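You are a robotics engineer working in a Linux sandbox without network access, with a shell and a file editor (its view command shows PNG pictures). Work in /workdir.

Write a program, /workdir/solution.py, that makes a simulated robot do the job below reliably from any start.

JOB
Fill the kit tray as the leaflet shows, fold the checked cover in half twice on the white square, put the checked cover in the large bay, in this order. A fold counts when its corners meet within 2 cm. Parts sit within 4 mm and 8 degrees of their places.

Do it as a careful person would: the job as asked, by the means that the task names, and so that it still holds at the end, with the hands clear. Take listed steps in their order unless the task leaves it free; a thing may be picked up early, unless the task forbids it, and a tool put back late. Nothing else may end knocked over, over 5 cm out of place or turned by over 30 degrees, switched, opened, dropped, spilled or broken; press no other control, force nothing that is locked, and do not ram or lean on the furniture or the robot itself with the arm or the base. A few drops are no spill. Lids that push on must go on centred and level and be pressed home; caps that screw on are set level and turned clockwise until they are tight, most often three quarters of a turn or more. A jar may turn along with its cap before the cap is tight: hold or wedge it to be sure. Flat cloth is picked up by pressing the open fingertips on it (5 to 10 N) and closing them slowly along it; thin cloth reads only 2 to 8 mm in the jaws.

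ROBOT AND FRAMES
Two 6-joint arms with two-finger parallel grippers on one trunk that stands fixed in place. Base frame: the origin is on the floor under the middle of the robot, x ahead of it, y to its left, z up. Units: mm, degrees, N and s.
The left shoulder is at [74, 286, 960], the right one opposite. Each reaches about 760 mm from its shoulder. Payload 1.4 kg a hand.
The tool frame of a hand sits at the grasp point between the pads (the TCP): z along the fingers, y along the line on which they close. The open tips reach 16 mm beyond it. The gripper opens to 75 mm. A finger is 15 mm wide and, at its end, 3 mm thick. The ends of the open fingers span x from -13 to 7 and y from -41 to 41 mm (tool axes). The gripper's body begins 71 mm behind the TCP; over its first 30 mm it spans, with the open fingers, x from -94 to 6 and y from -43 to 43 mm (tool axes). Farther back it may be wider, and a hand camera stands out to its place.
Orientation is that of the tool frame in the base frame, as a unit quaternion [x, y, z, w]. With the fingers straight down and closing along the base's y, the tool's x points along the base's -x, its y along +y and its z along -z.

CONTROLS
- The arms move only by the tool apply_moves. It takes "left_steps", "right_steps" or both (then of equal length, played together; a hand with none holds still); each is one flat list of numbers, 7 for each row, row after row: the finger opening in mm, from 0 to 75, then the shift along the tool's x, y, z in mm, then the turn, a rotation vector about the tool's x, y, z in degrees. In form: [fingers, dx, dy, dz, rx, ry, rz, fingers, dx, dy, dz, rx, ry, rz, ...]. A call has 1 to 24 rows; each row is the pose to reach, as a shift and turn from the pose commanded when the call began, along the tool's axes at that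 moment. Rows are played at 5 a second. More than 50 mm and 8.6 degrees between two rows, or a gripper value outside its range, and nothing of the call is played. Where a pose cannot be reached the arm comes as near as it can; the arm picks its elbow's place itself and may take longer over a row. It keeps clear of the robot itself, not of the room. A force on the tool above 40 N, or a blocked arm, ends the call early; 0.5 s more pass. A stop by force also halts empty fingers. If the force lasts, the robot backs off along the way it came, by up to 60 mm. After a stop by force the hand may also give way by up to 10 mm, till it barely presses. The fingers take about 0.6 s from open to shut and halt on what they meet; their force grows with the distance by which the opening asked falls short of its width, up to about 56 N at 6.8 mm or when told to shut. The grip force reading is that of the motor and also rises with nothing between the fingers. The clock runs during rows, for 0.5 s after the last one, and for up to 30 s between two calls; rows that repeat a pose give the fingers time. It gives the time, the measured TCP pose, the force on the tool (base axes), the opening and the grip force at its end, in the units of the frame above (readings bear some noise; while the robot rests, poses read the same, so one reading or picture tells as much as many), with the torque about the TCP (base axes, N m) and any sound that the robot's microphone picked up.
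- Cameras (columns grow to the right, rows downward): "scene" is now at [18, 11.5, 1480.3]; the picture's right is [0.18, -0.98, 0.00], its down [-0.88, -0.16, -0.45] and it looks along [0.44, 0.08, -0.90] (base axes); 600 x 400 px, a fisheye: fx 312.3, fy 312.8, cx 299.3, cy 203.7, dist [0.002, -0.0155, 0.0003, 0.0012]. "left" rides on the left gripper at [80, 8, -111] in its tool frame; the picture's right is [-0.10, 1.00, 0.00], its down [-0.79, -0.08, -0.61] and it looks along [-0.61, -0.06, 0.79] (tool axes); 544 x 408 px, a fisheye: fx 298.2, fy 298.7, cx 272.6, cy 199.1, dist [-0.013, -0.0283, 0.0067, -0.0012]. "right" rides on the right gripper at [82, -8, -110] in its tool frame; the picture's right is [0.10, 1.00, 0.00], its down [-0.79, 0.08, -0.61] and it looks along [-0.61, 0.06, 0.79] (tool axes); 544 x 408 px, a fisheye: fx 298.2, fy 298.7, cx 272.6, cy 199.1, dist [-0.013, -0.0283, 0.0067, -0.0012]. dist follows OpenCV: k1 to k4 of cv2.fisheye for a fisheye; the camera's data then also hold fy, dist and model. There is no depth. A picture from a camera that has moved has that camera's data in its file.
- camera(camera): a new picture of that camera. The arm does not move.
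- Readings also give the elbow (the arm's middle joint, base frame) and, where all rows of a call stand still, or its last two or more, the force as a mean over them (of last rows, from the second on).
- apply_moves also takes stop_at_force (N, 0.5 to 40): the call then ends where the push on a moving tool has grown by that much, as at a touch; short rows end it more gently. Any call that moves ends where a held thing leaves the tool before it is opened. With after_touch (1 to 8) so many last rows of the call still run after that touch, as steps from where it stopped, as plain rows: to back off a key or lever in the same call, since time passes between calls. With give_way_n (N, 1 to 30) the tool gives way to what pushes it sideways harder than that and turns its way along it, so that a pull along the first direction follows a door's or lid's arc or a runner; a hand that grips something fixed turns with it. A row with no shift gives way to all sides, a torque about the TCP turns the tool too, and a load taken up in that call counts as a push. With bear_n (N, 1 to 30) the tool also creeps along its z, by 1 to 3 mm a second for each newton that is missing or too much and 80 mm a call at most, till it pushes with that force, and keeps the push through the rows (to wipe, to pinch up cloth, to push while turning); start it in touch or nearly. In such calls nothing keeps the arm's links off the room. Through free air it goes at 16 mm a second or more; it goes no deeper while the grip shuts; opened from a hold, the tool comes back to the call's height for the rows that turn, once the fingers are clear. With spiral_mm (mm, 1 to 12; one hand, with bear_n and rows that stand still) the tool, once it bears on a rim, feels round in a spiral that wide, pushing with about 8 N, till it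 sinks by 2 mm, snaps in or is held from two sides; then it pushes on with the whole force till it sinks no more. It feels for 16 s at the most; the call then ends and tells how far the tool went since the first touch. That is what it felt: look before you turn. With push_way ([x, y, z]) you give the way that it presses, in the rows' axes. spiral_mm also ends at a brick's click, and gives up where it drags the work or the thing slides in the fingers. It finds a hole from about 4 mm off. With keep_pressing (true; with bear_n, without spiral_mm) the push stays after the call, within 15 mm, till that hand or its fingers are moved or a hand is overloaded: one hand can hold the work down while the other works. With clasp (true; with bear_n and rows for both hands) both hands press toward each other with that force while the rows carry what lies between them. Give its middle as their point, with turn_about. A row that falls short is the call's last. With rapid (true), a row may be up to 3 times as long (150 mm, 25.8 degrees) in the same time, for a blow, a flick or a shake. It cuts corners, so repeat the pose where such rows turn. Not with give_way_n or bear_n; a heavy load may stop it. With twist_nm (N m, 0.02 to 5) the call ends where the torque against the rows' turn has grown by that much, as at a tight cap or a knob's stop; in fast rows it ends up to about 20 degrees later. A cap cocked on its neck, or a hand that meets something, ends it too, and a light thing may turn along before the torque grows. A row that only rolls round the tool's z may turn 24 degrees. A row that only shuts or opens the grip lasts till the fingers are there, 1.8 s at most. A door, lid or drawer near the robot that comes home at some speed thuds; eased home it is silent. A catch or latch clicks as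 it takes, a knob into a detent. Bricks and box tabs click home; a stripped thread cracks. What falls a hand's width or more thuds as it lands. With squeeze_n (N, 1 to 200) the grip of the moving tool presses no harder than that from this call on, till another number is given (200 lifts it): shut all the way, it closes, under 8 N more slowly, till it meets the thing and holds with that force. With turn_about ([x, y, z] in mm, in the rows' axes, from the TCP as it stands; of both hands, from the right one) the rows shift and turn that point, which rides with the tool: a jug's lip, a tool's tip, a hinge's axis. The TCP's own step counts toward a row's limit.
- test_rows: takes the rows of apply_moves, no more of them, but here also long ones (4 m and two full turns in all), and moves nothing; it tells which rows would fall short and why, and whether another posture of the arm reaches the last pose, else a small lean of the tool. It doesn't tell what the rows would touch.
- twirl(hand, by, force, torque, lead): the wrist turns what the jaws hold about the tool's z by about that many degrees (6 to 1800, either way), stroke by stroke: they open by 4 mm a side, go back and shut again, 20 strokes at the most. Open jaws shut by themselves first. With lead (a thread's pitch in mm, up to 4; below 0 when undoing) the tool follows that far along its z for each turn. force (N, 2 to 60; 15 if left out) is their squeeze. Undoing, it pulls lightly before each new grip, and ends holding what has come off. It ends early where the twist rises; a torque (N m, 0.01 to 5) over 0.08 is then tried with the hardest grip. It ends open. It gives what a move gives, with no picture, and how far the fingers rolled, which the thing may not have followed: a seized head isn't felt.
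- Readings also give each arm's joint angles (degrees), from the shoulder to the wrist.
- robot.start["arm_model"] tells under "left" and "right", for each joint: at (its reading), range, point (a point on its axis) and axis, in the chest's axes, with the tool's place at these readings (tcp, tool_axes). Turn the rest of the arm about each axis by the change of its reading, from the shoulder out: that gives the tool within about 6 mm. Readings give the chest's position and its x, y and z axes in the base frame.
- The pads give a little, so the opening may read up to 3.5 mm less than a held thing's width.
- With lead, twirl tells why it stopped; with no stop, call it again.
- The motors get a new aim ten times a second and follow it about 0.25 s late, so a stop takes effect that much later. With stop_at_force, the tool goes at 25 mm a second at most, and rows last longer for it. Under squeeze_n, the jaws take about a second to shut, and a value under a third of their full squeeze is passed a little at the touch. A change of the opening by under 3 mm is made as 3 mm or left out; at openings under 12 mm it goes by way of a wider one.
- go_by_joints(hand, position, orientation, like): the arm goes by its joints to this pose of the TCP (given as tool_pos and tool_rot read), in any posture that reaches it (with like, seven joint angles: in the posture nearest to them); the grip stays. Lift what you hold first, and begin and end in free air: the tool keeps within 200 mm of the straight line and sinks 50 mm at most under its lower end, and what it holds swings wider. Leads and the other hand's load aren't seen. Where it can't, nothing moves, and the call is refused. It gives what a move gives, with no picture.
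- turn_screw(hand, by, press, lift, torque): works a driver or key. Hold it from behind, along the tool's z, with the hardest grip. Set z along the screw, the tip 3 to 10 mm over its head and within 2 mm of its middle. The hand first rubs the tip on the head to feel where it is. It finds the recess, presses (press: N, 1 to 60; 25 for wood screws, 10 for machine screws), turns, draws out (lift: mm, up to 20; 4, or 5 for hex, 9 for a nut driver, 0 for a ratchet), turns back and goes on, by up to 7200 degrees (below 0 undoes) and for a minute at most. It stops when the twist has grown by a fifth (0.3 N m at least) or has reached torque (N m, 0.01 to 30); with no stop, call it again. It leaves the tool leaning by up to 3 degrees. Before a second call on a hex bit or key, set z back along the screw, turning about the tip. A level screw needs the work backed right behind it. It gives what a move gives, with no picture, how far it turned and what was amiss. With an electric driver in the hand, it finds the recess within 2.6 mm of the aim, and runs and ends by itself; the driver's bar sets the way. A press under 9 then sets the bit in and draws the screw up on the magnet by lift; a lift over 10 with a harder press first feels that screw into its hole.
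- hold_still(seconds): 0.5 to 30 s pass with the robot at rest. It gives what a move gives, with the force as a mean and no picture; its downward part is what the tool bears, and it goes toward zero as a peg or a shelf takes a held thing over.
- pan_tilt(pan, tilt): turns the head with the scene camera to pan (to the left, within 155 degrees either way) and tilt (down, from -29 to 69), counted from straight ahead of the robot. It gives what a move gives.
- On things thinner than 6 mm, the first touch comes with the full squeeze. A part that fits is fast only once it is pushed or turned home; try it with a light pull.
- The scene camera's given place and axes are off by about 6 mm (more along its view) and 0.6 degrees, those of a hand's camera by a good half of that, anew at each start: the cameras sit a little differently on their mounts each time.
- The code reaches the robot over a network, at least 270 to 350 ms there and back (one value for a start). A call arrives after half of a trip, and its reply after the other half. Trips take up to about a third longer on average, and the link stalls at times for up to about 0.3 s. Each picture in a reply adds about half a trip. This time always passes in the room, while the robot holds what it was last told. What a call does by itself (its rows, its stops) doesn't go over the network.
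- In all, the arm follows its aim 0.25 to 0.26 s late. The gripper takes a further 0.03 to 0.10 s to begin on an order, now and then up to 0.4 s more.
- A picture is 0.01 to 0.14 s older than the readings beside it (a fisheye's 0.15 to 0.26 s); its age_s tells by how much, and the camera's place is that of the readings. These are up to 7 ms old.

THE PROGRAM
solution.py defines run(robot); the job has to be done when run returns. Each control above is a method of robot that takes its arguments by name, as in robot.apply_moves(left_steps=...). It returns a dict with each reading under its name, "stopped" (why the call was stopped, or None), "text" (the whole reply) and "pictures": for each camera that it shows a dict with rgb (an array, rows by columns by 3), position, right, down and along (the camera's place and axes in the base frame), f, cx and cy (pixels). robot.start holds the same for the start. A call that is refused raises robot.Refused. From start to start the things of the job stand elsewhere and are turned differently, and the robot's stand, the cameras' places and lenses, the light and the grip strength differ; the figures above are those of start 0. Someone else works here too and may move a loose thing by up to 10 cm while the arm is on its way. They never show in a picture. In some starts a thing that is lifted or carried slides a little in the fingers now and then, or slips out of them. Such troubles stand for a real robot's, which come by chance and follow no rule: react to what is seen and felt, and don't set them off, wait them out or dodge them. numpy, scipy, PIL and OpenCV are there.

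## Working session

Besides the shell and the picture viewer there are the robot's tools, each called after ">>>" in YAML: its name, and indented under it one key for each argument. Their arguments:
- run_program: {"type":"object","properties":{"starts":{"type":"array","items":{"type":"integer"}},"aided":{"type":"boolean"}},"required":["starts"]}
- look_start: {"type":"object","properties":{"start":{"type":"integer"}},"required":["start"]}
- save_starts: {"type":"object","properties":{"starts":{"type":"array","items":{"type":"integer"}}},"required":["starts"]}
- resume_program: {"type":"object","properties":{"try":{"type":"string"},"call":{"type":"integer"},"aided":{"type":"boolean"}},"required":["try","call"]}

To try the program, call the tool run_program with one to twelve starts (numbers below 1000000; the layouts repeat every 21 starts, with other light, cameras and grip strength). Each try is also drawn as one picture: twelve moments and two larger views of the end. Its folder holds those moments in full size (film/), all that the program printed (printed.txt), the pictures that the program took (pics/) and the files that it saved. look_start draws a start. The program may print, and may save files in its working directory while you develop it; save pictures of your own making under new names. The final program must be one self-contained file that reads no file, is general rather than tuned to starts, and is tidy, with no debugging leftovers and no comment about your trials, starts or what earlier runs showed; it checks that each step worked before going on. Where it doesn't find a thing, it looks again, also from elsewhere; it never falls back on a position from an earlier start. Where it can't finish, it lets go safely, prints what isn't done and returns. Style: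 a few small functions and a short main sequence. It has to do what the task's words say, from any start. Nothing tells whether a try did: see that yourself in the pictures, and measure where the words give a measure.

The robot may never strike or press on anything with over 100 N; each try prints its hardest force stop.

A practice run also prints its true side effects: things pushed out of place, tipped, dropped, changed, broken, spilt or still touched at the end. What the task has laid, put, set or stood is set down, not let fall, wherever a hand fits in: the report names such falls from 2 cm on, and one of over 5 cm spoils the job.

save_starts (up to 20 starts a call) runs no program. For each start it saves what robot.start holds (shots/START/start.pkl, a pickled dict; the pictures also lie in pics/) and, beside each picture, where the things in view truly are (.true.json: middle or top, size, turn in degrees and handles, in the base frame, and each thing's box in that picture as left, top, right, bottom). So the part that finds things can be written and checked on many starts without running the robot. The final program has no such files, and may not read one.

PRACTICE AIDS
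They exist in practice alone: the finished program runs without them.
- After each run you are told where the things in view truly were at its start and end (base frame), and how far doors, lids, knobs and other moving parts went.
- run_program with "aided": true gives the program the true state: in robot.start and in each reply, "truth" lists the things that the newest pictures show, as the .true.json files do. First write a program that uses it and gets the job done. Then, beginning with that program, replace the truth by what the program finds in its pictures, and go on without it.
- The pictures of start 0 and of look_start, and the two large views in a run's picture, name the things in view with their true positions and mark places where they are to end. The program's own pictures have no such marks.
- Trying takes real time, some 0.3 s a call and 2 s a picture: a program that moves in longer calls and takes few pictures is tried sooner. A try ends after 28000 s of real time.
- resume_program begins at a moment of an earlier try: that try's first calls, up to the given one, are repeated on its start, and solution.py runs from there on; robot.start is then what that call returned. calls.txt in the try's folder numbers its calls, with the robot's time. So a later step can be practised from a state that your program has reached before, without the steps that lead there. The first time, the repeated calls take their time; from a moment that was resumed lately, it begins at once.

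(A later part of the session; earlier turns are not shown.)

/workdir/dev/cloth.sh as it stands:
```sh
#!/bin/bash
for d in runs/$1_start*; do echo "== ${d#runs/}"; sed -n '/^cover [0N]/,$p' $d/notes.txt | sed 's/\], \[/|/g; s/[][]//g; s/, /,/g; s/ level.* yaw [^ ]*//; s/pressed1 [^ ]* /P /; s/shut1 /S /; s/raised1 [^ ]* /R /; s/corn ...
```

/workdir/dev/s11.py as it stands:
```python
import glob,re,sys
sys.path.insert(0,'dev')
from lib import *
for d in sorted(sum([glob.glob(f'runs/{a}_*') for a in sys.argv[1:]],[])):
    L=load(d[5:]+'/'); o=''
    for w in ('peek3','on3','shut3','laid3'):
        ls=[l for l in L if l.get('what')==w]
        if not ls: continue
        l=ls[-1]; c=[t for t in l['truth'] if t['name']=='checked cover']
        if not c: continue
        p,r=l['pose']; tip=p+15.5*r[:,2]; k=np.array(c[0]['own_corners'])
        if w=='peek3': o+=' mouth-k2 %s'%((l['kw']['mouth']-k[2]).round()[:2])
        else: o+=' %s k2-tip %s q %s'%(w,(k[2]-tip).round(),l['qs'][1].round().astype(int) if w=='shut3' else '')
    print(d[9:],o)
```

```bash
cd /workdir; python3 dev/s11.py 153; dev/cloth.sh 153 | cut -c1-900
```

```text
start24  mouth-k2 [-73.  27.] on3 k2-tip [ 49. -53.  -8.] q  shut3 k2-tip [ 47. -38.  15.] q [ 46  63  84 -22  41 -64] laid3 k2-tip [ 36. -36.  30.] q 
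start25  mouth-k2 [-94.  19.] on3 k2-tip [ 59. -52. -30.] q  shut3 k2-tip [ 62. -35.  -2.] q [ 47  72  65  -8  39 -70] laid3 k2-tip [ 58. -46.   9.] q 
start26  mouth-k2 [-96.  11.] on3 k2-tip [ 74. -39. -25.] q  shut3 k2-tip [ 71. -24.  -3.] q [ 38  56 100 -24  47 -49] laid3 k2-tip [ 64. -33.  13.] q 
start27  mouth-k2 [-107.  -14.] on3 k2-tip [ 74. -14. -35.] q  shut3 k2-tip [ 76.  -0. -13.] q [ 42  59  97 -24  37 -67] laid3 k2-tip [ 73. -13.  -6.] q 
start28  mouth-k2 [-69.  -2.] on3 k2-tip [ 46. -26. -16.] q  shut3 k2-tip [ 57. -12.  14.] q [ 42  88  29  30  54 -41] laid3 k2-tip [ 48. -25.  21.] q 
start31  mouth-k2 [-101.    7.] on3 k2-tip [ 68. -40. -32.] q  shut3 k2-tip [ 72. -24.  -6.] q [ 47  65  84 -18  35 -65] laid3 k2-tip [ 63. -24.  -0.] q 
start33  mouth-k2 [-124.   -2.] on3 k2-tip [ 94. -31. -35.] q  shut3 k2-tip [ 93. -16. -11.] q [ 48  75  57  -6  38 -60] laid3 k2-tip [ 82. -38.  -8.] q 
start34  mouth-k2 [-89.  19.] on3 k2-tip [ 52. -48. -33.] q  shut3 k2-tip [ 53. -32.  -6.] q [ 39  54 107 -32  41 -60] laid3 k2-tip [ 45. -37.   5.] q 
start35  mouth-k2 [-102.   24.] on3 k2-tip [ 66. -54. -28.] q  shut3 k2-tip [ 67. -39.  -3.] q [ 47  62  90 -29  34 -65] laid3 k2-tip [ 59. -39.   9.] q 
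start36  mouth-k2 [-91.  15.] on3 k2-tip [ 57. -44. -27.] q  shut3 k2-tip [ 57. -30.  -1.] q [ 46  64  84 -20  39 -66] laid3 k2-tip [ 50. -34.  12.] q 
start37  mouth-k2 [-95.  23.] on3 k2-tip [ 64. -55. -23.] q  shut3 k2-tip [ 63. -40.   0.] q [ 42  58  98 -26  40 -58] laid3 k2-tip [ 50. -53.  12.] q 
start39 
== 153_start24
cover 0 305,313 0.91 17,47 cost inf 
cover 0 305,314 0.91 -16,18 cost 1.2 offset -1,0|3,1 P off -4,0 S 2.7,2.2 off -2,7 R off 0,6 
cover 1 143,315 0.90 -24,16 1,17|18,17  strip@393shut2 2.1 bare 0.00 0.07 span 62 over k-tip 60,-14,8|61,-6,-12|48,-19,-13 
cover 2 154,156 0.91 -23,31 16,17|16,4|16,15 max 23 top 24 
pinch off 5.6 w 3.8 16,18|18,5|17,17 max 24 w 3.8 peek3 25,20|19,4|17,15 max 32 bare 0.17 0.00 Looking again: not all layers of the cover came up.
pinch off 1.0 w 5.0 21,22|25,13|19,21 max 30 w 4.8 peek3 26,25|22,13|17,22 max 37 bare 0.00 0.01 bare 0.00 0.02 held3 24,18|20,12|14,19 max 42 shut3 3.6 hang3 9,-21|26,5|21,12 max 48 laid3 0,-18|24,1|17,6 max 39 
=> 14,6|31,21|23,26 max 43 top 29
== 153_start25
cover 0 306,313 0.91 25,16 cost inf 
cover 0 306,312 0.91 -64,-30 cost 2.7 offset 1,0|1,0 P off 3,-1 S 2.3,3.1 off 5,6 R off 5,5 
cover 1 144,309 0.90 -106,21 3,12|12,11  strip@379shut2 2.7 bare 0.00 0.01 span 62 over k-tip 57,-19,5|56,-11,-8|47,-23,-11 
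cover 2 153,158 0.91 -112,24 12,14|11,3|11,13 max 18 top 28 
pinch off 5.0 w 4.3 11,16|13,6|11,15 max 19 w 4.3 peek3 11,17|3,1|0,11 max 20 bare 0.00 0.04 bare 0.00 0.05 held3 9,13|9,6|0,11 max 24 shut3 3.9 hang3 -30,-15|10,1|3,9 max 54 laid3 7,5|11,4|1,8 max 25 
=> 11,16|15,12|5,16 max 19 top 38
== 153_start26
cover 0 307,317 0.90 17,47 cost 1.0 offset -2,-1|9,2 ## 360 step>fold_first>press>carry>play stopped in row 5 (right hand): the force on the tool passed its limit at 40 N (the reading 
P off -7,14 S 2.5,5.9 off -3,-1 R off -1,14 
cover 1 151,308 0.91 -67,27 2,5|-5,5  strip@387shut2 1.7 bare 0.22 -0.02 Looking again: the end of the cover is not in the hand.
cover 1 154,304 0.89 -70,28 -1,4|-5,4  strip@415shut2 1.7 bare 0.81 -0.48 Looking again: the end of the cover is not in the hand.
cover 1 152,304 0.90 -72,29 7,4|-6,3  strip@443shut2 3.1 bare 0.00 -0.02 span 56 over k-tip 61,-11,2|58,-8,-11|60,-14,-14 
cover 2 154,157 0.90 -63,29 -6,0|11,8|10,3 max 19 top 32 
pinch off -0.7 w 2.8 -6,0|14,12|13,7 max 23 w 2.8 peek3 -1,4|15,12|14,7 max 19 bare 0.00 -0.01 bare 0.00 -0.02 held3 -4,2|10,12|7,5 max 19 shut3 3.6 hang3 -21,-21|12,1|6,-7 max 41 laid3 -40,-7|13,8|8,1 max 55 
=> -40,6|19,21|11,12 max 61 top 39
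== 153_start27
cover 0 306,314 0.92 -20,7 cost 0.7 offset 0,0|3,0 P off 0,1 S 2.8,2.2 off 3,-1 R off 5,1 
cover 1 151,306 0.90 -76,22 4,3|-4,2  strip@377shut2 1.8 bare 0.67 -0.54 Looking again: the end of the cover is not in the hand.
cover 1 151,303 0.91 -79,24 2,3|-5,2  strip@403shut2 2.8 bare 0.00 -0.01 span 58 over k-tip 48,7,27|56,-20,10|56,-17,-13 
cover 2 154,158 0.89 -72,28 -5,0|2,-5|1,-7 max 16 top 31 
pinch off 1.3 w 3.4 -5,1|4,-6|3,-6 max 13 w 3.2 peek3 -4,1|-3,-8|-2,-6 max 10 bare 0.00 -0.00 bare 0.00 -0.00 held3 -4,0|-1,-5|-2,-6 max 9 shut3 4.0 hang3 -6,-1|7,11|6,9 max 23 laid3 -6,1|2,3|-1,0 max 18 
STOPPED the cover does not lie in the bay
== 153_start28
cover 0 308,308 0.92 32,13 cost 1.8 offset -4,0|2,0 P off -2,0 S 2.5,2.2 off 1,10 R off 3,6 
cover 1 145,315 0.89 -18,-10 2,15|17,14  strip@423shut2 1.6 bare 0.53 -0.17 Looking again: the end of the cover is not in the hand.
cover 1 147,311 0.89 -20,-7 2,13|17,14  strip@451shut2 2.5 bare 0.00 0.08 span 61 over k-tip 60,-20,9|57,-12,-1|38,-21,-16 
cover 2 153,160 0.91 -19,30 16,15|30,4|23,10 max 30 top 23 
pinch off 16.6 w 3.6 15,17|22,-1|21,12 max 24 w 3.4 peek3 22,21|19,-3|17,10 max 30 bare 0.00 0.05 bare 0.73 -0.18 held3 20,21|20,-3|15,9 max 32 Looking again: not all layers of the cover came up.
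pinch off 5.8 w 4.3 13,24|25,12|17,18 max 28 w 4.3 peek3 20,26|29,9|21,17 max 33 bare 0.00 0.05 bare 0.00 0.03 held3 19,25|31,11|23,19 max 40 shut3 3.8 hang3 -17,-20|33,-4|30,1 max 75 laid3 4,-14|35,-9|26,-4 max 38 
=> 16,7|43,8|36,17 max 45 top 27
== 153_start31
cover 0 305,307 0.93 -30,14 cost 1.4 offset -1,0|3,0 P off -3,-6 S 2.4,1.9 off -2,-5 R off -2,-3 
cover 1 148,306 0.89 -26,23 2,3|-5,3  strip@435shut2 1.7 bare 0.36 -0.01 Looking again: the end of the cover is not in the hand.
cover 1 148,307 0.89 -28,25 2,2|-5,2  strip@465shut2 2.4 bare 0.00 0.01 span 65 over k-tip 61,13,28|68,-22,0|70,-18,-12 
cover 2 151,156 0.89 -21,28 -5,2|-1,-3|0,-5 max 15 top 30 
pinch off -3.3 w 3.1 -5,1|0,-2|2,-3 max 15 w 2.6 peek3 -5,2|0,-2|1,-3 max 11 bare 0.00 0.01 bare 0.00 -0.00 held3 -5,1|2,18|2,-2 max 33 shut3 4.8 hang3 -25,1|37,48|2,1 max 79 laid3 -57,-21|4,13|4,0 max 74 
=> -55,-16|8,5|3,-1 max 67 top 41
== 153_start33
cover 0 307,312 0.92 -10,20 cost 2.1 offset -2,0|2,0 P off -6,-4 S 2.2,1.9 off -3,-4 R off -2,-2 
cover 1 147,309 0.90 -1,25 6,4|-3,3  strip@375shut2 1.8 bare 0.67 -0.24 Looking again: the end of the cover is not in the hand.
cover 1 149,303 0.91 -4,25 3,1|-3,3  strip@404shut2 1.8 bare 0.58 -0.17 Looking again: the end of the cover is not in the hand.
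cover 1 149,304 0.90 -6,27 5,1|-3,1  strip@433shut2 3.0 bare 0.00 -0.01 span 60 over k-tip 59,-12,11|59,-16,3|61,-20,-13 
cover 2 156,161 0.87 4,26 -5,0|4,11|1,5 max 15 top 30 
pinch off -3.6 w 3.2 -4,-1|6,9|2,5 max 14 w 3.0 peek3 -4,-1|1,9|-4,5 max 12 bare 0.00 0.02 bare 0.00 0.01 held3 -5,-2|0,13|-5,7 max 16 shut3 3.8 hang3 -38,2|7,14|5,16 max 48 laid3 -10,-5|9,20|-2,13 max 31 
=> -9,-6|10,21|0,14 max 33 top 26
== 153_start34
cover 0 305,313 0.91 13,56 cost 0.6 offset -1,0|0,0 P off -7,-5 S 2.6,2.6 off -7,7 R off -1,4 
cover 1 148,307 0.86 -26,25 4,8|4,6  strip@332shut2 2.9 bare 0.00 0.05 span 59 over k-tip 64,-15,-7|61,-20,-6|58,-19,-12 
cover 2 153,154 0.90 -26,33 2,1|11,6|6,-1 max 13 top 29 
pinch off 0.8 w 4.0 3,2|20,12|8,1 max 23 w 4.0 peek3 2,1|20,8|8,0 max 22 bare 0.00 0.00 bare 0.00 -0.02 held3 1,0|19,6|10,1 max 21 shut3 4.2 hang3 -21,-30|21,0|11,-1 max 56 laid3 2,-4|25,5|14,3 max 26 
=> 4,2|27,10|14,5 max 29 top 34
== 153_start35
cover 0 306,312 0.92 -24,-3 cost 1.1 offset -1,0|2,0 P off -7,-3 S 2.4,2.4 off -5,6 R off -3,3 
cover 1 143,309 0.90 -16,20 4,12|9,11  strip@384shut2 2.4 bare 0.00 0.11 span 63 over k-tip 66,-23,-1|64,-14,-9|50,-28,-13 
cover 2 153,159 0.90 -19,28 12,15|18,6|16,15 max 22 top 28 
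pinch off 3.6 w 4.4 11,16|20,8|16,17 max 23 w 4.4 peek3 13,15|19,7|16,16 max 23 bare 0.00 0.05 bare 0.00 0.06 held3 13,14|18,8|15,17 max 26 shut3 4.0 hang3 -16,-4|8,-5|10,1 max 33 laid3 6,2|21,5|16,11 max 24 
=> 7,10|22,14|16,19 max 26 top 29
== 153_start36
cover 0 307,311 0.92 33,19 cost 1.3 offset -1,0|2,0 P off -3,-1 S 2.7,2.2 off 0,9 R off 0,5 
cover 1 144,315 0.89 -30,-10 4,15|17,14  strip@352shut2 2.7 bare 0.00 0.00 span 62 over k-tip 58,-19,10|57,-10,-12|46,-21,-14 
cover 2 153,155 0.91 -26,29 15,14|15,1|15,12 max 21 top 24 
pinch off 2.9 w 4.1 15,15|17,3|15,14 max 21 w 3.8 peek3 15,17|15,4|13,15 max 23 bare 0.00 0.03 bare 0.00 0.05 held3 15,16|13,4|12,16 max 25 shut3 3.8 hang3 -8,-18|14,-2|11,0 max 40 laid3 11,2|17,2|14,8 max 25 
=> 14,13|20,12|16,19 max 25 top 31
== 153_start37
cover 0 307,315 0.91 -15,17 cost 1.7 offset -3,-1|1,0 P off -2,-1 S 2.5,2.2 off 0,-2 R off 0,-1 
cover 1 154,306 0.90 -26,26 -3,5|-4,5  strip@377shut2 2.7 bare 0.00 0.07 span 66 over k-tip 51,-16,9|59,-19,1|60,-25,-13 
cover 2 156,160 0.88 -22,27 -4,3|-8,3|1,4 max 9 top 35 
pinch off -1.8 w 3.1 -3,4|-5,4|3,5 max 8 w 3.1 peek3 -4,3|-4,6|3,5 max 8 bare 0.00 0.03 bare 0.00 0.03 held3 -3,2|-3,9|4,6 max 10 shut3 4.9 hang3 -4,-4|-2,8|4,3 max 12 laid3 -20,-4|5,16|10,11 max 34 
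=> -12,2|5,17|11,12 max 25 top 49
== 153_start39
```

>>> run_program:
  starts: [24,25,26,27,28,31,33,34,35,36,37,39]
  aided: true

```text
start 24: the program ran to its end; ended at 219 s after 110 calls; force stops 0; side effects: none; picture: runs/155_start24/film.png
truly, at the start (base frame, mm): thread spool middle [481.0, -314.0, 768.0], turned 117.0 degrees; thread spool middle [351.0, -341.0, 768.0], turned -93.0 degrees; braid reel middle [497.0, -222.0, 760.0], turned -147.0 degrees; needle tube middle [494.0, 17.0, 769.0], turned -82.0 degrees; button tin middle [566.0, -44.0, 760.0], turned 125.0 degrees; pincushion middle [588.0, -196.0, 763.0], turned -35.0 degrees; checked cover middle [403.0, 288.0, 741.0], its own corners [[196.0, 367.0, 741.0], [320.0, 92.0, 742.0], [599.0, 211.0, 741.0], [475.0, 487.0, 741.0]], 100% lying open; white square top [385.0, 240.0, 740.0], turned -90.0 degrees; large bay top [325.0, -190.0, 745.0], turned -90.0 degrees; kit tray middle [325.0, -125.0, 758.0], turned -90.0 degrees
truly, at the end (base frame, mm): thread spool middle [481.0, -314.0, 768.0], turned 117.0 degrees; thread spool middle [351.0, -341.0, 768.0], turned -93.0 degrees; braid reel middle [497.0, -222.0, 760.0], turned -147.0 degrees; needle tube middle [494.0, 17.0, 769.0], turned -82.0 degrees; button tin middle [566.0, -44.0, 760.0], turned 125.0 degrees; pincushion middle [588.0, -196.0, 763.0], turned -35.0 degrees; checked cover middle [374.0, 257.0, 743.0], its own corners [[213.0, 383.0, 741.0], [277.0, 87.0, 741.0], [526.0, 131.0, 741.0], [476.0, 429.0, 741.0]], 90% lying open; white square top [385.0, 240.0, 740.0], turned -90.0 degrees; large bay top [325.0, -190.0, 745.0], turned -90.0 degrees
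STOPPED the cover does not lie folded twice

start 25: the program ran to its end; ended at 397 s after 183 calls; force stops 0; side effects: none; picture: runs/155_start25/film.png
truly, at the start (base frame, mm): thread spool middle [523.0, -292.0, 768.0], turned -153.0 degrees; thread spool middle [686.0, 64.0, 768.0], turned -165.0 degrees; braid reel middle [451.0, -308.0, 760.0], turned -159.0 degrees; needle tube middle [566.0, 32.0, 769.0], turned 108.0 degrees; button tin middle [634.0, -149.0, 760.0], turned -76.0 degrees; pincushion middle [674.0, -22.0, 763.0], turned -1.0 degrees; checked cover middle [513.0, 308.0, 741.0], its own corners [[335.0, 440.0, 741.0], [380.0, 141.0, 742.0], [681.0, 181.0, 741.0], [636.0, 480.0, 741.0]], 100% lying open; white square top [485.0, 290.0, 740.0], turned -90.0 degrees; large bay top [425.0, -140.0, 745.0], turned -90.0 degrees; kit tray middle [425.0, -75.0, 758.0], turned -90.0 degrees
truly, at the end (base frame, mm): thread spool middle [523.0, -292.0, 768.0], turned -153.0 degrees; thread spool middle [686.0, 64.0, 768.0], turned -165.0 degrees; braid reel middle [451.0, -308.0, 760.0], turned -159.0 degrees; needle tube middle [566.0, 32.0, 769.0], turned 108.0 degrees; button tin middle [634.0, -149.0, 760.0], turned -76.0 degrees; pincushion middle [674.0, -22.0, 763.0], turned -1.0 degrees; checked cover middle [429.0, -139.0, 750.0], its own corners [[493.0, -204.0, 749.0], [487.0, -214.0, 746.0], [489.0, -231.0, 746.0], [512.0, -197.0, 746.0]], 29% lying open; white square top [485.0, 290.0, 740.0], turned -90.0 degrees; large bay top [425.0, -140.0, 745.0], turned -90.0 degrees
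=> [[-2, 17], [4, 27], [23, 34]] max 41 top 26 open 0.29 in bay [[-70, 72, 15], [-73, -81, 3], [64, -91, 1], [89, 74, 1]]

start 26: the program ran to its end; ended at 352 s after 167 calls; force stops 1, the hardest at 40 N; side effects: none; picture: runs/155_start26/film.png
truly, at the start (base frame, mm): thread spool middle [564.0, -360.0, 768.0], turned 134.0 degrees; thread spool middle [559.0, -236.0, 768.0], turned -39.0 degrees; braid reel middle [644.0, -432.0, 760.0], turned 81.0 degrees; needle tube middle [513.0, -106.0, 769.0], turned -49.0 degrees; button tin middle [588.0, -77.0, 760.0], turned 104.0 degrees; pincushion middle [765.0, -247.0, 763.0], turned 34.0 degrees; checked cover middle [454.0, 188.0, 741.0], its own corners [[263.0, 300.0, 741.0], [340.0, 8.0, 742.0], [635.0, 80.0, 741.0], [557.0, 372.0, 741.0]], 100% lying open; white square top [435.0, 140.0, 740.0], turned -90.0 degrees; large bay top [375.0, -290.0, 745.0], turned -90.0 degrees; kit tray middle [375.0, -225.0, 758.0], turned -90.0 degrees
truly, at the end (base frame, mm): thread spool middle [564.0, -360.0, 768.0], turned 134.0 degrees; thread spool middle [559.0, -236.0, 768.0], turned -39.0 degrees; braid reel middle [644.0, -432.0, 760.0], turned 81.0 degrees; needle tube middle [513.0, -106.0, 769.0], turned -49.0 degrees; button tin middle [588.0, -77.0, 760.0], turned 104.0 degrees; pincushion middle [765.0, -247.0, 763.0], turned 34.0 degrees; checked cover middle [380.0, -298.0, 754.0], its own corners [[464.0, -347.0, 746.0], [439.0, -368.0, 746.0], [443.0, -367.0, 747.0], [457.0, -366.0, 746.0]], 25% lying open; white square top [435.0, 140.0, 740.0], turned -90.0 degrees; large bay top [375.0, -290.0, 745.0], turned -90.0 degrees; fabric roll middle [380.0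, 905.0, 775.0], turned -90.0 degrees; fabric roll middle [455.0, 905.0, 775.0], turned -90.0 degrees; fabric roll middle [380.0, 980.0, 775.0], turned -90.0 degrees
=> [[-4, -1], [21, 20], [14, 1]] max 33 top 38 open 0.25 in bay [[66, 73, 8], [-70, 39, 6], [-50, -80, 20], [82, -76, 1]]

start 27: the program ran to its end; ended at 397 s after 179 calls; force stops 0; side effects: none; picture: runs/155_start27/film.png
truly, at the start (base frame, mm): thread spool middle [559.0, -211.0, 768.0], turned 42.0 degrees; thread spool middle [596.0, -299.0, 768.0], turned 110.0 degrees; braid reel middle [437.0, -420.0, 760.0], turned 155.0 degrees; needle tube middle [599.0, -129.0, 769.0], turned -178.0 degrees; button tin middle [521.0, -84.0, 760.0], turned 73.0 degrees; pincushion middle [697.0, -375.0, 763.0], turned 1.0 degrees; checked cover middle [417.0, 197.0, 741.0], its own corners [[264.0, 358.0, 741.0], [257.0, 56.0, 742.0], [560.0, 42.0, 741.0], [568.0, 345.0, 741.0]], 100% lying open; white square top [435.0, 190.0, 740.0], turned -90.0 degrees; large bay top [375.0, -240.0, 745.0], turned -90.0 degrees; kit tray middle [375.0, -175.0, 758.0], turned -90.0 degrees
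truly, at the end (base frame, mm): thread spool middle [559.0, -211.0, 768.0], turned 42.0 degrees; thread spool middle [596.0, -299.0, 768.0], turned 110.0 degrees; braid reel middle [437.0, -420.0, 760.0], turned 155.0 degrees; needle tube middle [599.0, -129.0, 769.0], turned -178.0 degrees; button tin middle [521.0, -84.0, 760.0], turned 73.0 degrees; pincushion middle [697.0, -375.0, 763.0], turned 1.0 degrees; checked cover middle [348.0, 208.0, 748.0], its own corners [[452.0, 192.0, 743.0], [390.0, 145.0, 741.0], [425.0, 146.0, 741.0], [455.0, 191.0, 741.0]], 27% lying open; white square top [435.0, 190.0, 740.0], turned -90.0 degrees; large bay top [375.0, -240.0, 745.0], turned -90.0 degrees; fabric roll middle [380.0, 955.0, 775.0], turned -90.0 degrees
Looking again: not all layers of the cover came up.
Looking again: not all layers of the cover came up.
STOPPED the cover does not lie in the bay

start 28: the program ran to its end; ended at 364 s after 169 calls; force stops 0; side effects: none; picture: runs/155_start28/film.png
truly, at the start (base frame, mm): thread spool middle [545.0, -240.0, 768.0], turned 30.0 degrees; thread spool middle [466.0, -67.0, 768.0], turned -92.0 degrees; braid reel middle [522.0, -318.0, 760.0], turned -162.0 degrees; needle tube middle [520.0, -160.0, 769.0], turned -40.0 degrees; button tin middle [519.0, 18.0, 760.0], turned -72.0 degrees; pincushion middle [534.0, -73.0, 763.0], turned 84.0 degrees; checked cover middle [419.0, 254.0, 741.0], its own corners [[271.0, 419.0, 741.0], [255.0, 118.0, 742.0], [557.0, 95.0, 741.0], [574.0, 397.0, 741.0]], 100% lying open; white square top [385.0, 240.0, 740.0], turned -90.0 degrees; large bay top [325.0, -190.0, 745.0], turned -90.0 degrees; kit tray middle [325.0,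 -125.0, 758.0], turned -90.0 degrees
truly, at the end (base frame, mm): thread spool middle [545.0, -240.0, 768.0], turned 30.0 degrees; thread spool middle [466.0, -67.0, 768.0], turned -92.0 degrees; braid reel middle [522.0, -318.0, 760.0], turned -162.0 degrees; needle tube middle [520.0, -160.0, 769.0], turned -40.0 degrees; button tin middle [519.0, 18.0, 760.0], turned -72.0 degrees; pincushion middle [534.0, -73.0, 763.0], turned 84.0 degrees; checked cover middle [320.0, -196.0, 751.0], its own corners [[392.0, -262.0, 752.0], [373.0, -271.0, 748.0], [376.0, -283.0, 761.0], [407.0, -257.0, 746.0]], 29% lying open; white square top [385.0, 240.0, 740.0], turned -90.0 degrees; large bay top [325.0, -190.0, 745.0], turned -90.0 degrees
=> [[-3, 12], [16, 21], [31, 26]] max 43 top 28 open 0.29 in bay [[81, 64, 3], [-81, 64, 12], [-80, -80, 1], [82, -67, 1]]

start 31: the program ran to its end; ended at 375 s after 166 calls; force stops 0; side effects: none; picture: runs/155_start31/film.png
truly, at the start (base frame, mm): thread spool middle [523.0, -179.0, 768.0], turned 141.0 degrees; thread spool middle [434.0, -399.0, 768.0], turned -3.0 degrees; braid reel middle [660.0, -300.0, 760.0], turned -13.0 degrees; needle tube middle [541.0, -315.0, 769.0], turned -135.0 degrees; button tin middle [729.0, -153.0, 760.0], turned 75.0 degrees; pincushion middle [511.0, -82.0, 763.0], turned 45.0 degrees; checked cover middle [354.0, 256.0, 741.0], its own corners [[176.0, 388.0, 741.0], [221.0, 90.0, 742.0], [522.0, 128.0, 741.0], [477.0, 428.0, 741.0]], 100% lying open; white square top [385.0, 240.0, 740.0], turned -90.0 degrees; large bay top [325.0, -190.0, 745.0], turned -90.0 degrees; kit tray middle [325.0, -125.0, 758.0], turned -90.0 degrees; leaflet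 middle [705.0, 157.0, 873.0], turned -94.0 degrees
truly, at the end (base frame, mm): thread spool middle [523.0, -179.0, 768.0], turned 141.0 degrees; thread spool middle [434.0, -399.0, 768.0], turned -3.0 degrees; braid reel middle [660.0, -300.0, 760.0], turned -13.0 degrees; needle tube middle [541.0, -315.0, 769.0], turned -135.0 degrees; button tin middle [729.0, -153.0, 760.0], turned 75.0 degrees; pincushion middle [511.0, -82.0, 763.0], turned 45.0 degrees; checked cover middle [322.0, -197.0, 757.0], its own corners [[392.0, -274.0, 748.0], [343.0, -276.0, 746.0], [365.0, -288.0, 769.0], [380.0, -277.0, 756.0]], 26% lying open; white square top [385.0, 240.0, 740.0], turned -90.0 degrees; large bay top [325.0, -190.0, 745.0], turned -90.0 degrees
=> [[-22, 12], [27, 14], [15, 11]] max 49 top 47 open 0.26 in bay [[-71, 61, 17], [-71, -73, 16], [67, -84, 3], [64, 49, 8]]

start 33: the program ran to its end; ended at 356 s after 169 calls; force stops 0; side effects: none; picture: runs/155_start33/film.png
truly, at the start (base frame, mm): thread spool middle [482.0, -73.0, 768.0], turned -90.0 degrees; thread spool middle [503.0, -225.0, 768.0], turned 7.0 degrees; braid reel middle [632.0, -142.0, 760.0], turned -75.0 degrees; needle tube middle [544.0, -22.0, 769.0], turned -77.0 degrees; button tin middle [561.0, 100.0, 760.0], turned -158.0 degrees; pincushion middle [397.0, -339.0, 763.0], turned 174.0 degrees; checked cover middle [375.0, 312.0, 741.0], its own corners [[264.0, 503.0, 741.0], [188.0, 211.0, 742.0], [480.0, 128.0, 741.0], [556.0, 421.0, 741.0]], 100% lying open; white square top [385.0, 290.0, 740.0], turned -90.0 degrees; large bay top [325.0, -140.0, 745.0], turned -90.0 degrees; kit tray middle [325.0, -75.0, 758.0], turned -90.0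 degrees
truly, at the end (base frame, mm): thread spool middle [482.0, -73.0, 768.0], turned -90.0 degrees; thread spool middle [503.0, -225.0, 768.0], turned 7.0 degrees; braid reel middle [632.0, -142.0, 760.0], turned -75.0 degrees; needle tube middle [544.0, -22.0, 769.0], turned -77.0 degrees; button tin middle [561.0, 100.0, 760.0], turned -158.0 degrees; pincushion middle [397.0, -339.0, 763.0], turned 174.0 degrees; checked cover middle [328.0, -154.0, 754.0], its own corners [[406.0, -220.0, 746.0], [365.0, -233.0, 756.0], [371.0, -242.0, 771.0], [401.0, -223.0, 747.0]], 26% lying open; white square top [385.0, 290.0, 740.0], turned -90.0 degrees; large bay top [325.0, -140.0, 745.0], turned -90.0 degrees
=> [[-6, 9], [35, 22], [30, 19]] max 48 top 45 open 0.26 in bay [[79, 50, 11], [-73, 53, 10], [-59, -89, 18], [81, -80, 1]]

start 34: the program ran to its end; ended at 414 s after 190 calls; force stops 0; side effects: none; picture: runs/155_start34/film.png
truly, at the start (base frame, mm): thread spool middle [576.0, -208.0, 768.0], turned 178.0 degrees; thread spool middle [577.0, -469.0, 768.0], turned 55.0 degrees; braid reel middle [551.0, -365.0, 760.0], turned -5.0 degrees; needle tube middle [566.0, -61.0, 769.0], turned 155.0 degrees; button tin middle [493.0, -71.0, 760.0], turned -162.0 degrees; pincushion middle [519.0, -291.0, 763.0], turned -70.0 degrees; checked cover middle [400.0, 197.0, 741.0], its own corners [[204.0, 300.0, 741.0], [294.0, 12.0, 742.0], [586.0, 97.0, 741.0], [495.0, 386.0, 741.0]], 100% lying open; white square top [385.0, 140.0, 740.0], turned -90.0 degrees; large bay top [325.0, -290.0, 745.0], turned -90.0 degrees; kit tray middle [325.0, -225.0, 758.0], turned -90.0 degrees; leaflet middle [726.0, -28.0, 873.0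], turned -90.0 degrees
truly, at the end (base frame, mm): thread spool middle [576.0, -208.0, 768.0], turned 178.0 degrees; thread spool middle [577.0, -469.0, 768.0], turned 55.0 degrees; braid reel middle [551.0, -365.0, 760.0], turned -5.0 degrees; needle tube middle [566.0, -61.0, 769.0], turned 155.0 degrees; button tin middle [493.0, -71.0, 760.0], turned -162.0 degrees; pincushion middle [519.0, -291.0, 763.0], turned -70.0 degrees; checked cover middle [328.0, -290.0, 752.0], its own corners [[384.0, -364.0, 749.0], [396.0, -356.0, 746.0], [390.0, -375.0, 746.0], [408.0, -356.0, 746.0]], 28% lying open; white square top [385.0, 140.0, 740.0], turned -90.0 degrees; large bay top [325.0, -290.0, 745.0], turned -90.0 degrees; fabric roll middle [405.0, 905.0, 775.0], turned -90.0 degrees; fabric roll middle [480.0, 905.0, 775.0], turned -90.0 degrees
=> [[6, 19], [-6, 11], [18, 19]] max 26 top 37 open 0.28 in bay [[88, 66, 1], [-74, 67, 4], [-56, -80, 5], [65, -85, 1]]

start 35: the program ran to its end; ended at 354 s after 167 calls; force stops 0; side effects: none; picture: runs/155_start35/film.png
truly, at the start (base frame, mm): thread spool middle [512.0, -164.0, 768.0], turned 8.0 degrees; thread spool middle [484.0, -247.0, 768.0], turned -179.0 degrees; braid reel middle [485.0, -346.0, 760.0], turned 19.0 degrees; needle tube middle [562.0, 44.0, 769.0], turned 70.0 degrees; button tin middle [489.0, -38.0, 760.0], turned 89.0 degrees; pincushion middle [632.0, -165.0, 763.0], turned -41.0 degrees; checked cover middle [362.0, 239.0, 741.0], its own corners [[199.0, 389.0, 741.0], [212.0, 87.0, 742.0], [516.0, 95.0, 741.0], [502.0, 397.0, 741.0]], 100% lying open; white square top [385.0, 240.0, 740.0], turned -90.0 degrees; large bay top [325.0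, -190.0, 745.0], turned -90.0 degrees; kit tray middle [325.0, -125.0, 758.0], turned -90.0 degrees; leaflet middle [737.0, 99.0, 873.0], turned -93.0 degrees
truly, at the end (base frame, mm): thread spool middle [512.0, -164.0, 768.0], turned 8.0 degrees; thread spool middle [484.0, -247.0, 768.0], turned -179.0 degrees; braid reel middle [485.0, -346.0, 760.0], turned 19.0 degrees; needle tube middle [562.0, 44.0, 769.0], turned 70.0 degrees; button tin middle [512.0, -91.0, 760.0], turned 84.0 degrees; pincushion middle [632.0, -165.0, 763.0], turned -41.0 degrees; checked cover middle [321.0, -185.0, 753.0], its own corners [[390.0, -248.0, 749.0], [375.0, -261.0, 746.0], [375.0, -270.0, 747.0], [393.0, -259.0, 746.0]], 25% lying open; white square top [385.0, 240.0, 740.0], turned -90.0 degrees; large bay top [325.0, -190.0, 745.0], turned -90.0 degrees
=> [[0, 9], [15, 22], [18, 11]] max 27 top 52 open 0.25 in bay [[75, 70, 1], [-83, 66, 21], [-38, -76, 6], [68, -69, 1]]

start 36: the program ran to its end; ended at 363 s after 171 calls; force stops 0; side effects: none; picture: runs/155_start36/film.png
truly, at the start (base frame, mm): thread spool middle [575.0, 6.0, 768.0], turned -128.0 degrees; thread spool middle [543.0, -182.0, 768.0], turned -87.0 degrees; braid reel middle [477.0, -296.0, 760.0], turned 78.0 degrees; needle tube middle [478.0, -146.0, 769.0], turned -86.0 degrees; button tin middle [474.0, 31.0, 760.0], turned 103.0 degrees; pincushion middle [560.0, -336.0, 763.0], turned -59.0 degrees; checked cover middle [420.0, 261.0, 741.0], its own corners [[296.0, 445.0, 741.0], [239.0, 148.0, 742.0], [535.0, 85.0, 741.0], [593.0, 382.0, 741.0]], 100% lying open; white square top [385.0, 240.0, 740.0], turned -90.0 degrees; large bay top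 [325.0, -190.0, 745.0], turned -90.0 degrees; kit tray middle [325.0, -125.0, 758.0], turned -90.0 degrees; leaflet middle [729.0, 125.0, 873.0], turned -90.0 degrees
truly, at the end (base frame, mm): thread spool middle [575.0, 6.0, 768.0], turned -128.0 degrees; thread spool middle [543.0, -182.0, 768.0], turned -87.0 degrees; braid reel middle [477.0, -296.0, 760.0], turned 78.0 degrees; needle tube middle [478.0, -146.0, 769.0], turned -86.0 degrees; button tin middle [474.0, 31.0, 760.0], turned 103.0 degrees; pincushion middle [560.0, -336.0, 763.0], turned -59.0 degrees; checked cover middle [318.0, -192.0, 752.0], its own corners [[370.0, -260.0, 750.0], [381.0, -262.0, 746.0], [376.0, -283.0, 750.0], [388.0, -258.0, 749.0]], 28% lying open; white square top [385.0, 240.0, 740.0], turned -90.0 degrees; large bay top [325.0, -190.0, 745.0], turned -90.0 degrees
=> [[5, 21], [-6, 23], [12, 25]] max 28 top 37 open 0.28 in bay [[78, 64, 14], [-87, 62, 10], [-58, -93, 11], [51, -93, 5]]

start 37: the program ran to its end; ended at 371 s after 166 calls; force stops 0; side effects: none; picture: runs/155_start37/film.png
truly, at the start (base frame, mm): thread spool middle [468.0, -37.0, 768.0], turned -177.0 degrees; thread spool middle [509.0, -231.0, 768.0], turned 2.0 degrees; braid reel middle [520.0, -125.0, 760.0], turned 38.0 degrees; needle tube middle [456.0, -121.0, 769.0], turned -6.0 degrees; button tin middle [607.0, -194.0, 760.0], turned -27.0 degrees; pincushion middle [562.0, -27.0, 763.0], turned -43.0 degrees; checked cover middle [371.0, 209.0, 741.0], its own corners [[185.0, 329.0, 741.0], [249.0, 34.0, 742.0], [547.0, 93.0, 741.0], [482.0, 389.0, 741.0]], 100% lying open; white square top [385.0, 190.0, 740.0], turned -90.0 degrees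; large bay top [325.0, -240.0, 745.0], turned -90.0 degrees; kit tray middle [325.0, -175.0, 758.0], turned -90.0 degrees; leaflet middle [726.0, 82.0, 873.0], turned -88.0 degrees
truly, at the end (base frame, mm): thread spool middle [468.0, -37.0, 768.0], turned -177.0 degrees; thread spool middle [509.0, -231.0, 768.0], turned 2.0 degrees; braid reel middle [520.0, -125.0, 760.0], turned 38.0 degrees; needle tube middle [456.0, -121.0, 769.0], turned -6.0 degrees; button tin middle [607.0, -194.0, 760.0], turned -27.0 degrees; pincushion middle [562.0, -27.0, 763.0], turned -43.0 degrees; checked cover middle [321.0, -242.0, 755.0], its own corners [[377.0, -294.0, 770.0], [340.0, -319.0, 748.0], [392.0, -322.0, 746.0], [408.0, -302.0, 746.0]], 27% lying open; white square top [385.0, 190.0, 740.0], turned -90.0 degrees; large bay top [325.0, -240.0, 745.0], turned -90.0 degrees; fabric roll middle [405.0, 955.0, 775.0], turned -90.0 degrees
=> [[-52, 3], [-15, 28], [16, 20]] max 70 top 41 open 0.27 in bay [[80, 55, 15], [-86, 59, 7], [-52, -85, 11], [67, -82, 1]]

start 39: the program ran to its end; ended at 337 s after 164 calls; force stops 0; side effects: none; picture: runs/155_start39/film.png
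truly, at the start (base frame, mm): thread spool middle [492.0, -81.0, 768.0], turned -149.0 degrees; thread spool middle [416.0, -393.0, 768.0], turned -9.0 degrees; braid reel middle [519.0, -397.0, 760.0], turned 139.0 degrees; needle tube middle [565.0, -177.0, 769.0], turned -17.0 degrees; button tin middle [507.0, -241.0, 760.0], turned -75.0 degrees; pincushion middle [735.0, -129.0, 763.0], turned -29.0 degrees; checked cover middle [409.0, 201.0, 741.0], its own corners [[212.0, 303.0, 741.0], [304.0, 16.0, 742.0], [595.0, 102.0, 741.0], [503.0, 390.0, 741.0]], 100% lying open; white square top [385.0, 190.0, 740.0], turned -90.0 degrees; large bay top [325.0, -240.0, 745.0], turned -90.0 degrees; kit tray middle [325.0, -175.0, 758.0], turned -90.0 degrees
truly, at the end (base frame, mm): thread spool middle [492.0, -81.0, 768.0], turned -149.0 degrees; thread spool middle [416.0, -393.0, 768.0], turned -9.0 degrees; braid reel middle [519.0, -397.0, 760.0], turned 139.0 degrees; needle tube middle [565.0, -177.0, 769.0], turned -17.0 degrees; button tin middle [507.0, -241.0, 760.0], turned -75.0 degrees; pincushion middle [735.0, -129.0, 763.0], turned -29.0 degrees; checked cover middle [367.0, 220.0, 745.0], its own corners [[476.0, 333.0, 741.0], [406.0, 119.0, 741.0], [434.0, 116.0, 741.0], [445.0, 143.0, 741.0]], 41% lying open; white square top [385.0, 190.0, 740.0], turned -90.0 degrees; large bay top [325.0, -240.0, 745.0], turned -90.0 degrees; fabric roll middle [330.0, 955.0, 775.0], turned -90.0 degrees; fabric roll middle [405.0, 955.0, 775.0], turned -90.0 degrees
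STOPPED the cover does not lie folded twice
```

```bash
cd /workdir; dev/cloth.sh 155 | cut -c1-700
```

```text
== 155_start24
cover 0 306,313 0.91 17,46 cost inf 
cover 0 305,313 0.92 -18,14 cost 1.2 offset -1,0|1,0 P off -6,-4 S 0.0,2.0 off -18,-4 
cover None 276,300 0.91 -9,17 
cover None 276,300 0.91 -9,17 
cover None 276,300 0.91 -9,17 
cover None 276,300 0.91 -9,17 
cover None 276,300 0.91 -9,17 
cover None 276,300 0.91 -9,17 
STOPPED the cover does not lie folded twice
== 155_start25
cover 0 306,313 0.91 24,16 cost inf 
cover 0 306,313 0.92 -64,-30 cost 2.7 offset 1,0|2,0 P off 1,-1 S 2.7,2.0 off -2,-1 R off -1,-1 
cover 1 156,316 0.89 -108,29 -15,15|-3,15  strip@108shut2 2.3 bare 0.00 0.01 span 53 over k-tip 37,9,23|58,-7,-13|49,-28,-13 
cover 2 163,167 0.88 -110,28 -2,17|0,15|14,23 max 27 top 33 
pinch off 2.2 w 3.1 -4,16|-1,17|14,31 max 34 w 2.7 peek3 -6,16|-8,14|11,31 max 33 bare 0.00 0.05 bare 0.00 0.05 held3 -6,15|-8,18|10,33 max 36 shut3 3.5 hang3 -42,17|21,35|-11,5 max 73 laid3 -1,15|5,25|23,31 max 41 
=> -2,17|4,27|23,34 max 41 top 26
== 155_start26
cover 0 307,317 0.91 17,47 cost 1.0 offset -1,0|11,3 ## 66 step>fold_first>press>carry>play stopped in row 5 (right hand): the force on the tool passed its limit at 40 N (the reading 
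P off -3,8 S 2.8,2.2 off -1,5 R off 0,4 
cover 1 151,308 0.90 -70,24 4,4|-4,3  strip@93shut2 2.0 bare 0.00 -0.01 span 49 over k-tip 66,-2,-6|59,-17,3|49,-13,-12 
cover 2 156,162 0.90 -62,31 -5,1|19,13|12,-5 max 27 top 28 
pinch off 1.9 w 4.2 -5,1|20,17|14,-1 max 30 w 3.9 peek3 -5,1|16,15|13,-1 max 25 bare 0.00 -0.01 bare 0.00 -0.04 held3 -5,0|14,15|12,1 max 24 shut3 3.9 hang3 -5,-3|16,5|12,-4 max 25 laid3 -6,-2|18,12|13,-1 max 28 
=> -4,-1|21,20|14,1 max 33 top 38
== 155_start27
cover 0 306,313 0.92 -20,7 cost 0.7 offset 0,0|3,0 P off 0,1 S 2.0,3.6 off 1,-1 R off 5,2 
cover 1 154,309 0.89 -80,29 -13,9|-5,9  strip@90shut2 2.8 bare 0.11 -0.03 span 55 over k-tip 56,-16,3|65,-12,-8|51,-21,-13 
cover 2 153,170 0.89 -82,31 -5,11|5,3|15,10 max 20 top 27 
pinch off -1.1 w 3.4 -4,11|11,7|21,14 max 25 w 3.4 peek3 -13,10|15,8|26,14 max 39 bare 0.00 -0.01 bare 0.73 -0.22 held3 -16,-3|31,16|34,17 max 54 Looking again: not all layers of the cover came up.
pinch off -0.1 w 4.8 -24,2|25,32|28,32 max 60 w 4.8 peek3 -39,9|43,43|45,42 max 90 bare 0.42 -0.02 Looking again: not all layers of the cover came up.
STOPPED the cover does not lie in the bay
== 155_start28
cover 0 307,312 0.92 31,12 cost 1.8 offset -3,0|1,0 P off -3,-2 S 1.9,1.9 off 3,-1 R off 4,1 
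cover 1 159,312 0.89 -23,1 -14,13|-4,13  strip@94shut2 3.6 bare 0.00 0.07 span 58 over k-tip 47,3,21|66,-13,-12|49,-28,-14 
cover 2 157,171 0.88 -25,28 -2,16|2,7|20,17 max 26 top 25 
pinch off 3.4 w 5.1 -3,15|2,6|21,20 max 29 w 5.0 peek3 -2,16|-1,4|20,19 max 28 bare 0.00 0.05 bare 0.00 -0.02 held3 -5,14|2,10|16,20 max 29 shut3 3.9 hang3 -6,4|2,10|5,-7 max 29 laid3 -11,5|12,15|25,16 max 38 
=> -3,12|16,21|31,26 max 43 top 28
== 155_start31
cover 0 305,307 0.93 -30,14 cost 1.4 offset -3,0|0,0 P off -4,-5 S 2.4,3.4 off -2,-4 R off -3,-3 
cover 1 148,308 0.89 -27,25 3,4|-3,3  strip@93shut2 2.9 bare 0.00 0.02 span 53 over k-tip 58,-23,11|56,-20,0|56,-23,-12 
cover 2 153,159 0.89 -21,28 -3,3|8,0|4,2 max 12 top 31 
pinch off 2.0 w 3.1 2,6|17,6|10,5 max 18 w 3.1 peek3 9,8|18,4|12,4 max 19 bare 0.00 0.00 bare 0.00 -0.00 held3 -2,1|17,5|10,5 max 30 shut3 3.6 hang3 -13,-17|20,-2|14,2 max 48 laid3 -38,-14|20,-2|5,-5 max 61 
=> -22,12|27,14|15,11 max 49 top 47
== 155_start33
cover 0 307,312 0.92 -10,20 cost 2.1 offset -1,0|3,-1 P off -4,-1 S 3.0,2.6 off -2,-1 R off -1,-2 
cover 1 150,305 0.90 -4,24 4,1|-2,1  strip@94shut2 2.9 bare 0.00 -0.00 span 50 over k-tip 64,-6,14|61,-20,-8|47,-30,-12 
cover 2 155,162 0.90 0,27 -3,1|18,13|17,10 max 24 top 35 
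pinch off 0.0 w 3.0 16,15|29,17|27,14 max 34 w 3.0 peek3 18,15|31,17|29,14 max 36 bare 0.00 0.01 bare 0.00 -0.02 held3 5,4|28,16|22,9 max 39 shut3 3.8 hang3 -9,-8|36,8|30,4 max 60 laid3 -14,-19|33,28|25,-1 max 72 
=> -6,9|35,22|30,19 max 48 top 45
== 155_start34
cover 0 304,313 0.91 13,56 cost 0.6 offset -2,-1|1,0 P off -8,-4 S 0.0,2.1 off -10,-6 
cover 0 298,299 0.90 13,53 cost 0.6 offset -3,-1|-1,0 P off -12,-10 S 2.6,3.4 off -15,-8 R off -17,-5 
cover 1 162,316 0.88 -28,18 -27,21|-1,19  strip@116shut2 2.6 bare 0.00 0.05 span 61 over k-tip 47,-20,-2|72,-15,-13|58,-30,-13 
cover 2 161,171 0.85 -28,21 -1,19|-3,11|17,16 max 23 top 22 
pinch off -3.2 w 3.8 -2,19|-7,8|16,18 max 25 w 3.7 peek3 8,21|-10,6|17,16 max 29 bare 0.00 -0.02 bare 0.00 -0.04 held3 4,18|-6,11|15,16 max 28 shut3 4.2 hang3 -16,-10|-1,19|14,0 max 44 laid3 6,11|-6,11|16,11 max 27 
=> 6,19|-6,11|18,19 max 26 top 37
== 155_start35
cover 0 306,311 0.92 -24,-2 cost 1.1 offset 0,0|2,0 P off -6,-3 S 2.4,2.0 off -4,-5 R off -4,-6 
cover 1 156,313 0.88 -18,30 -17,13|-5,14  strip@95shut2 2.4 bare 0.00 0.10 span 58 over k-tip 60,-6,1|67,-10,-12|61,-16,-13 
cover 2 156,168 0.88 -13,32 -6,9|1,11|11,8 max 17 top 44 
pinch off 2.5 w 3.2 -7,8|2,12|11,8 max 18 w 3.2 peek3 -6,9|7,13|14,8 max 20 bare 0.00 0.05 bare 0.00 0.06 held3 -3,8|8,16|14,8 max 19 shut3 3.6 hang3 -1,1|12,16|13,-2 max 21 laid3 -3,4|12,10|15,2 max 20 
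=> 0,9|15,22|18,11 max 27 top 52
== 155_start36
cover 0 307,311 0.92 33,19 cost 1.3 offset -1,0|2,0 P off -4,-1 S 2.4,1.9 off -2,-3 R off -2,-2 
cover 1 164,323 0.87 -34,3 -50,19|-5,24  strip@96shut2 2.2 bare 0.00 -0.00 span 65 over k-tip 22,-19,18|66,-1,-10|68,-12,-13 
cover 2 157,175 0.83 -31,30 -6,23|-45,-13|0,11 max 54 top 33 
pinch off 0.1 w 3.0 7,31|-31,-6|11,18 max 57 w 2.7 peek3 11,30|-26,3|9,20 max 51 bare 0.00 0.04 bare 0.00 0.04 held3 3,23|-8,18|7,19 max 33 shut3 5.4 hang3 14,11|-4,15|15,16 max 30 laid3 0,0|-3,20|11,8 max 33 
=> 5,21|-6,23|12,25 max 28 top 37
== 155_start37
cover 0 306,315 0.91 -15,17 cost 1.7 offset -2,0|2,0 P off -3,0 S 2.4,2.5 off -6,0 R off -4,-2 
cover 1 166,324 0.86 -36,33 -52,21|-5,26  strip@92shut2 2.9 bare 0.00 0.03 span 62 over k-tip 24,0,5|65,1,-10|59,-13,-13 
cover 2 154,174 0.86 -35,31 -5,29|-37,1|7,14 max 48 top 33 
pinch off -1.9 w 8.0 -8,30|-33,2|9,21 max 48 w 6.4 peek3 -6,30|-18,14|11,22 max 32 bare 0.00 0.03 bare 0.00 0.02 held3 -8,26|-26,28|9,21 max 42 shut3 6.2 hang3 -14,-4|-12,44|7,-3 max 57 laid3 -55,-5|-18,33|11,13 max 68 
=> -52,3|-15,28|16,20 max 70 top 41
== 155_start39
cover 0 306,314 0.91 22,9 cost 2.5 offset 0,0|16,5 P off -6,21 S 2.0,3.0 off -7,12 R off -6,26 ## 82 keep_trying>step>fold_first>let_go>play stopped in row 8 (right hand): the arm was blocked; the commanded pose is now the measured 
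cover 0 299,309 0.88 16,3 cost 1.2 offset -3,-1|10,2 P off -4,-2 S 2.3,2.3 off -5,-10 R off -5,-21 
cover 1 149,311 0.88 -29,25 -7,14|-17,13  strip@123shut2 1.7 bare 0.00 0.05 span 47 over k-tip 87,183,-13|58,-6,-13|47,-26,-13 
cover None 173,249 0.73 -15,46 
cover None 173,249 0.73 -15,46 
cover None 173,249 0.73 -15,46 
cover None 173,249 0.73 -15,46 
cover None 173,249 0.73 -15,46 
STOPPED the cover does not lie folded twice
```

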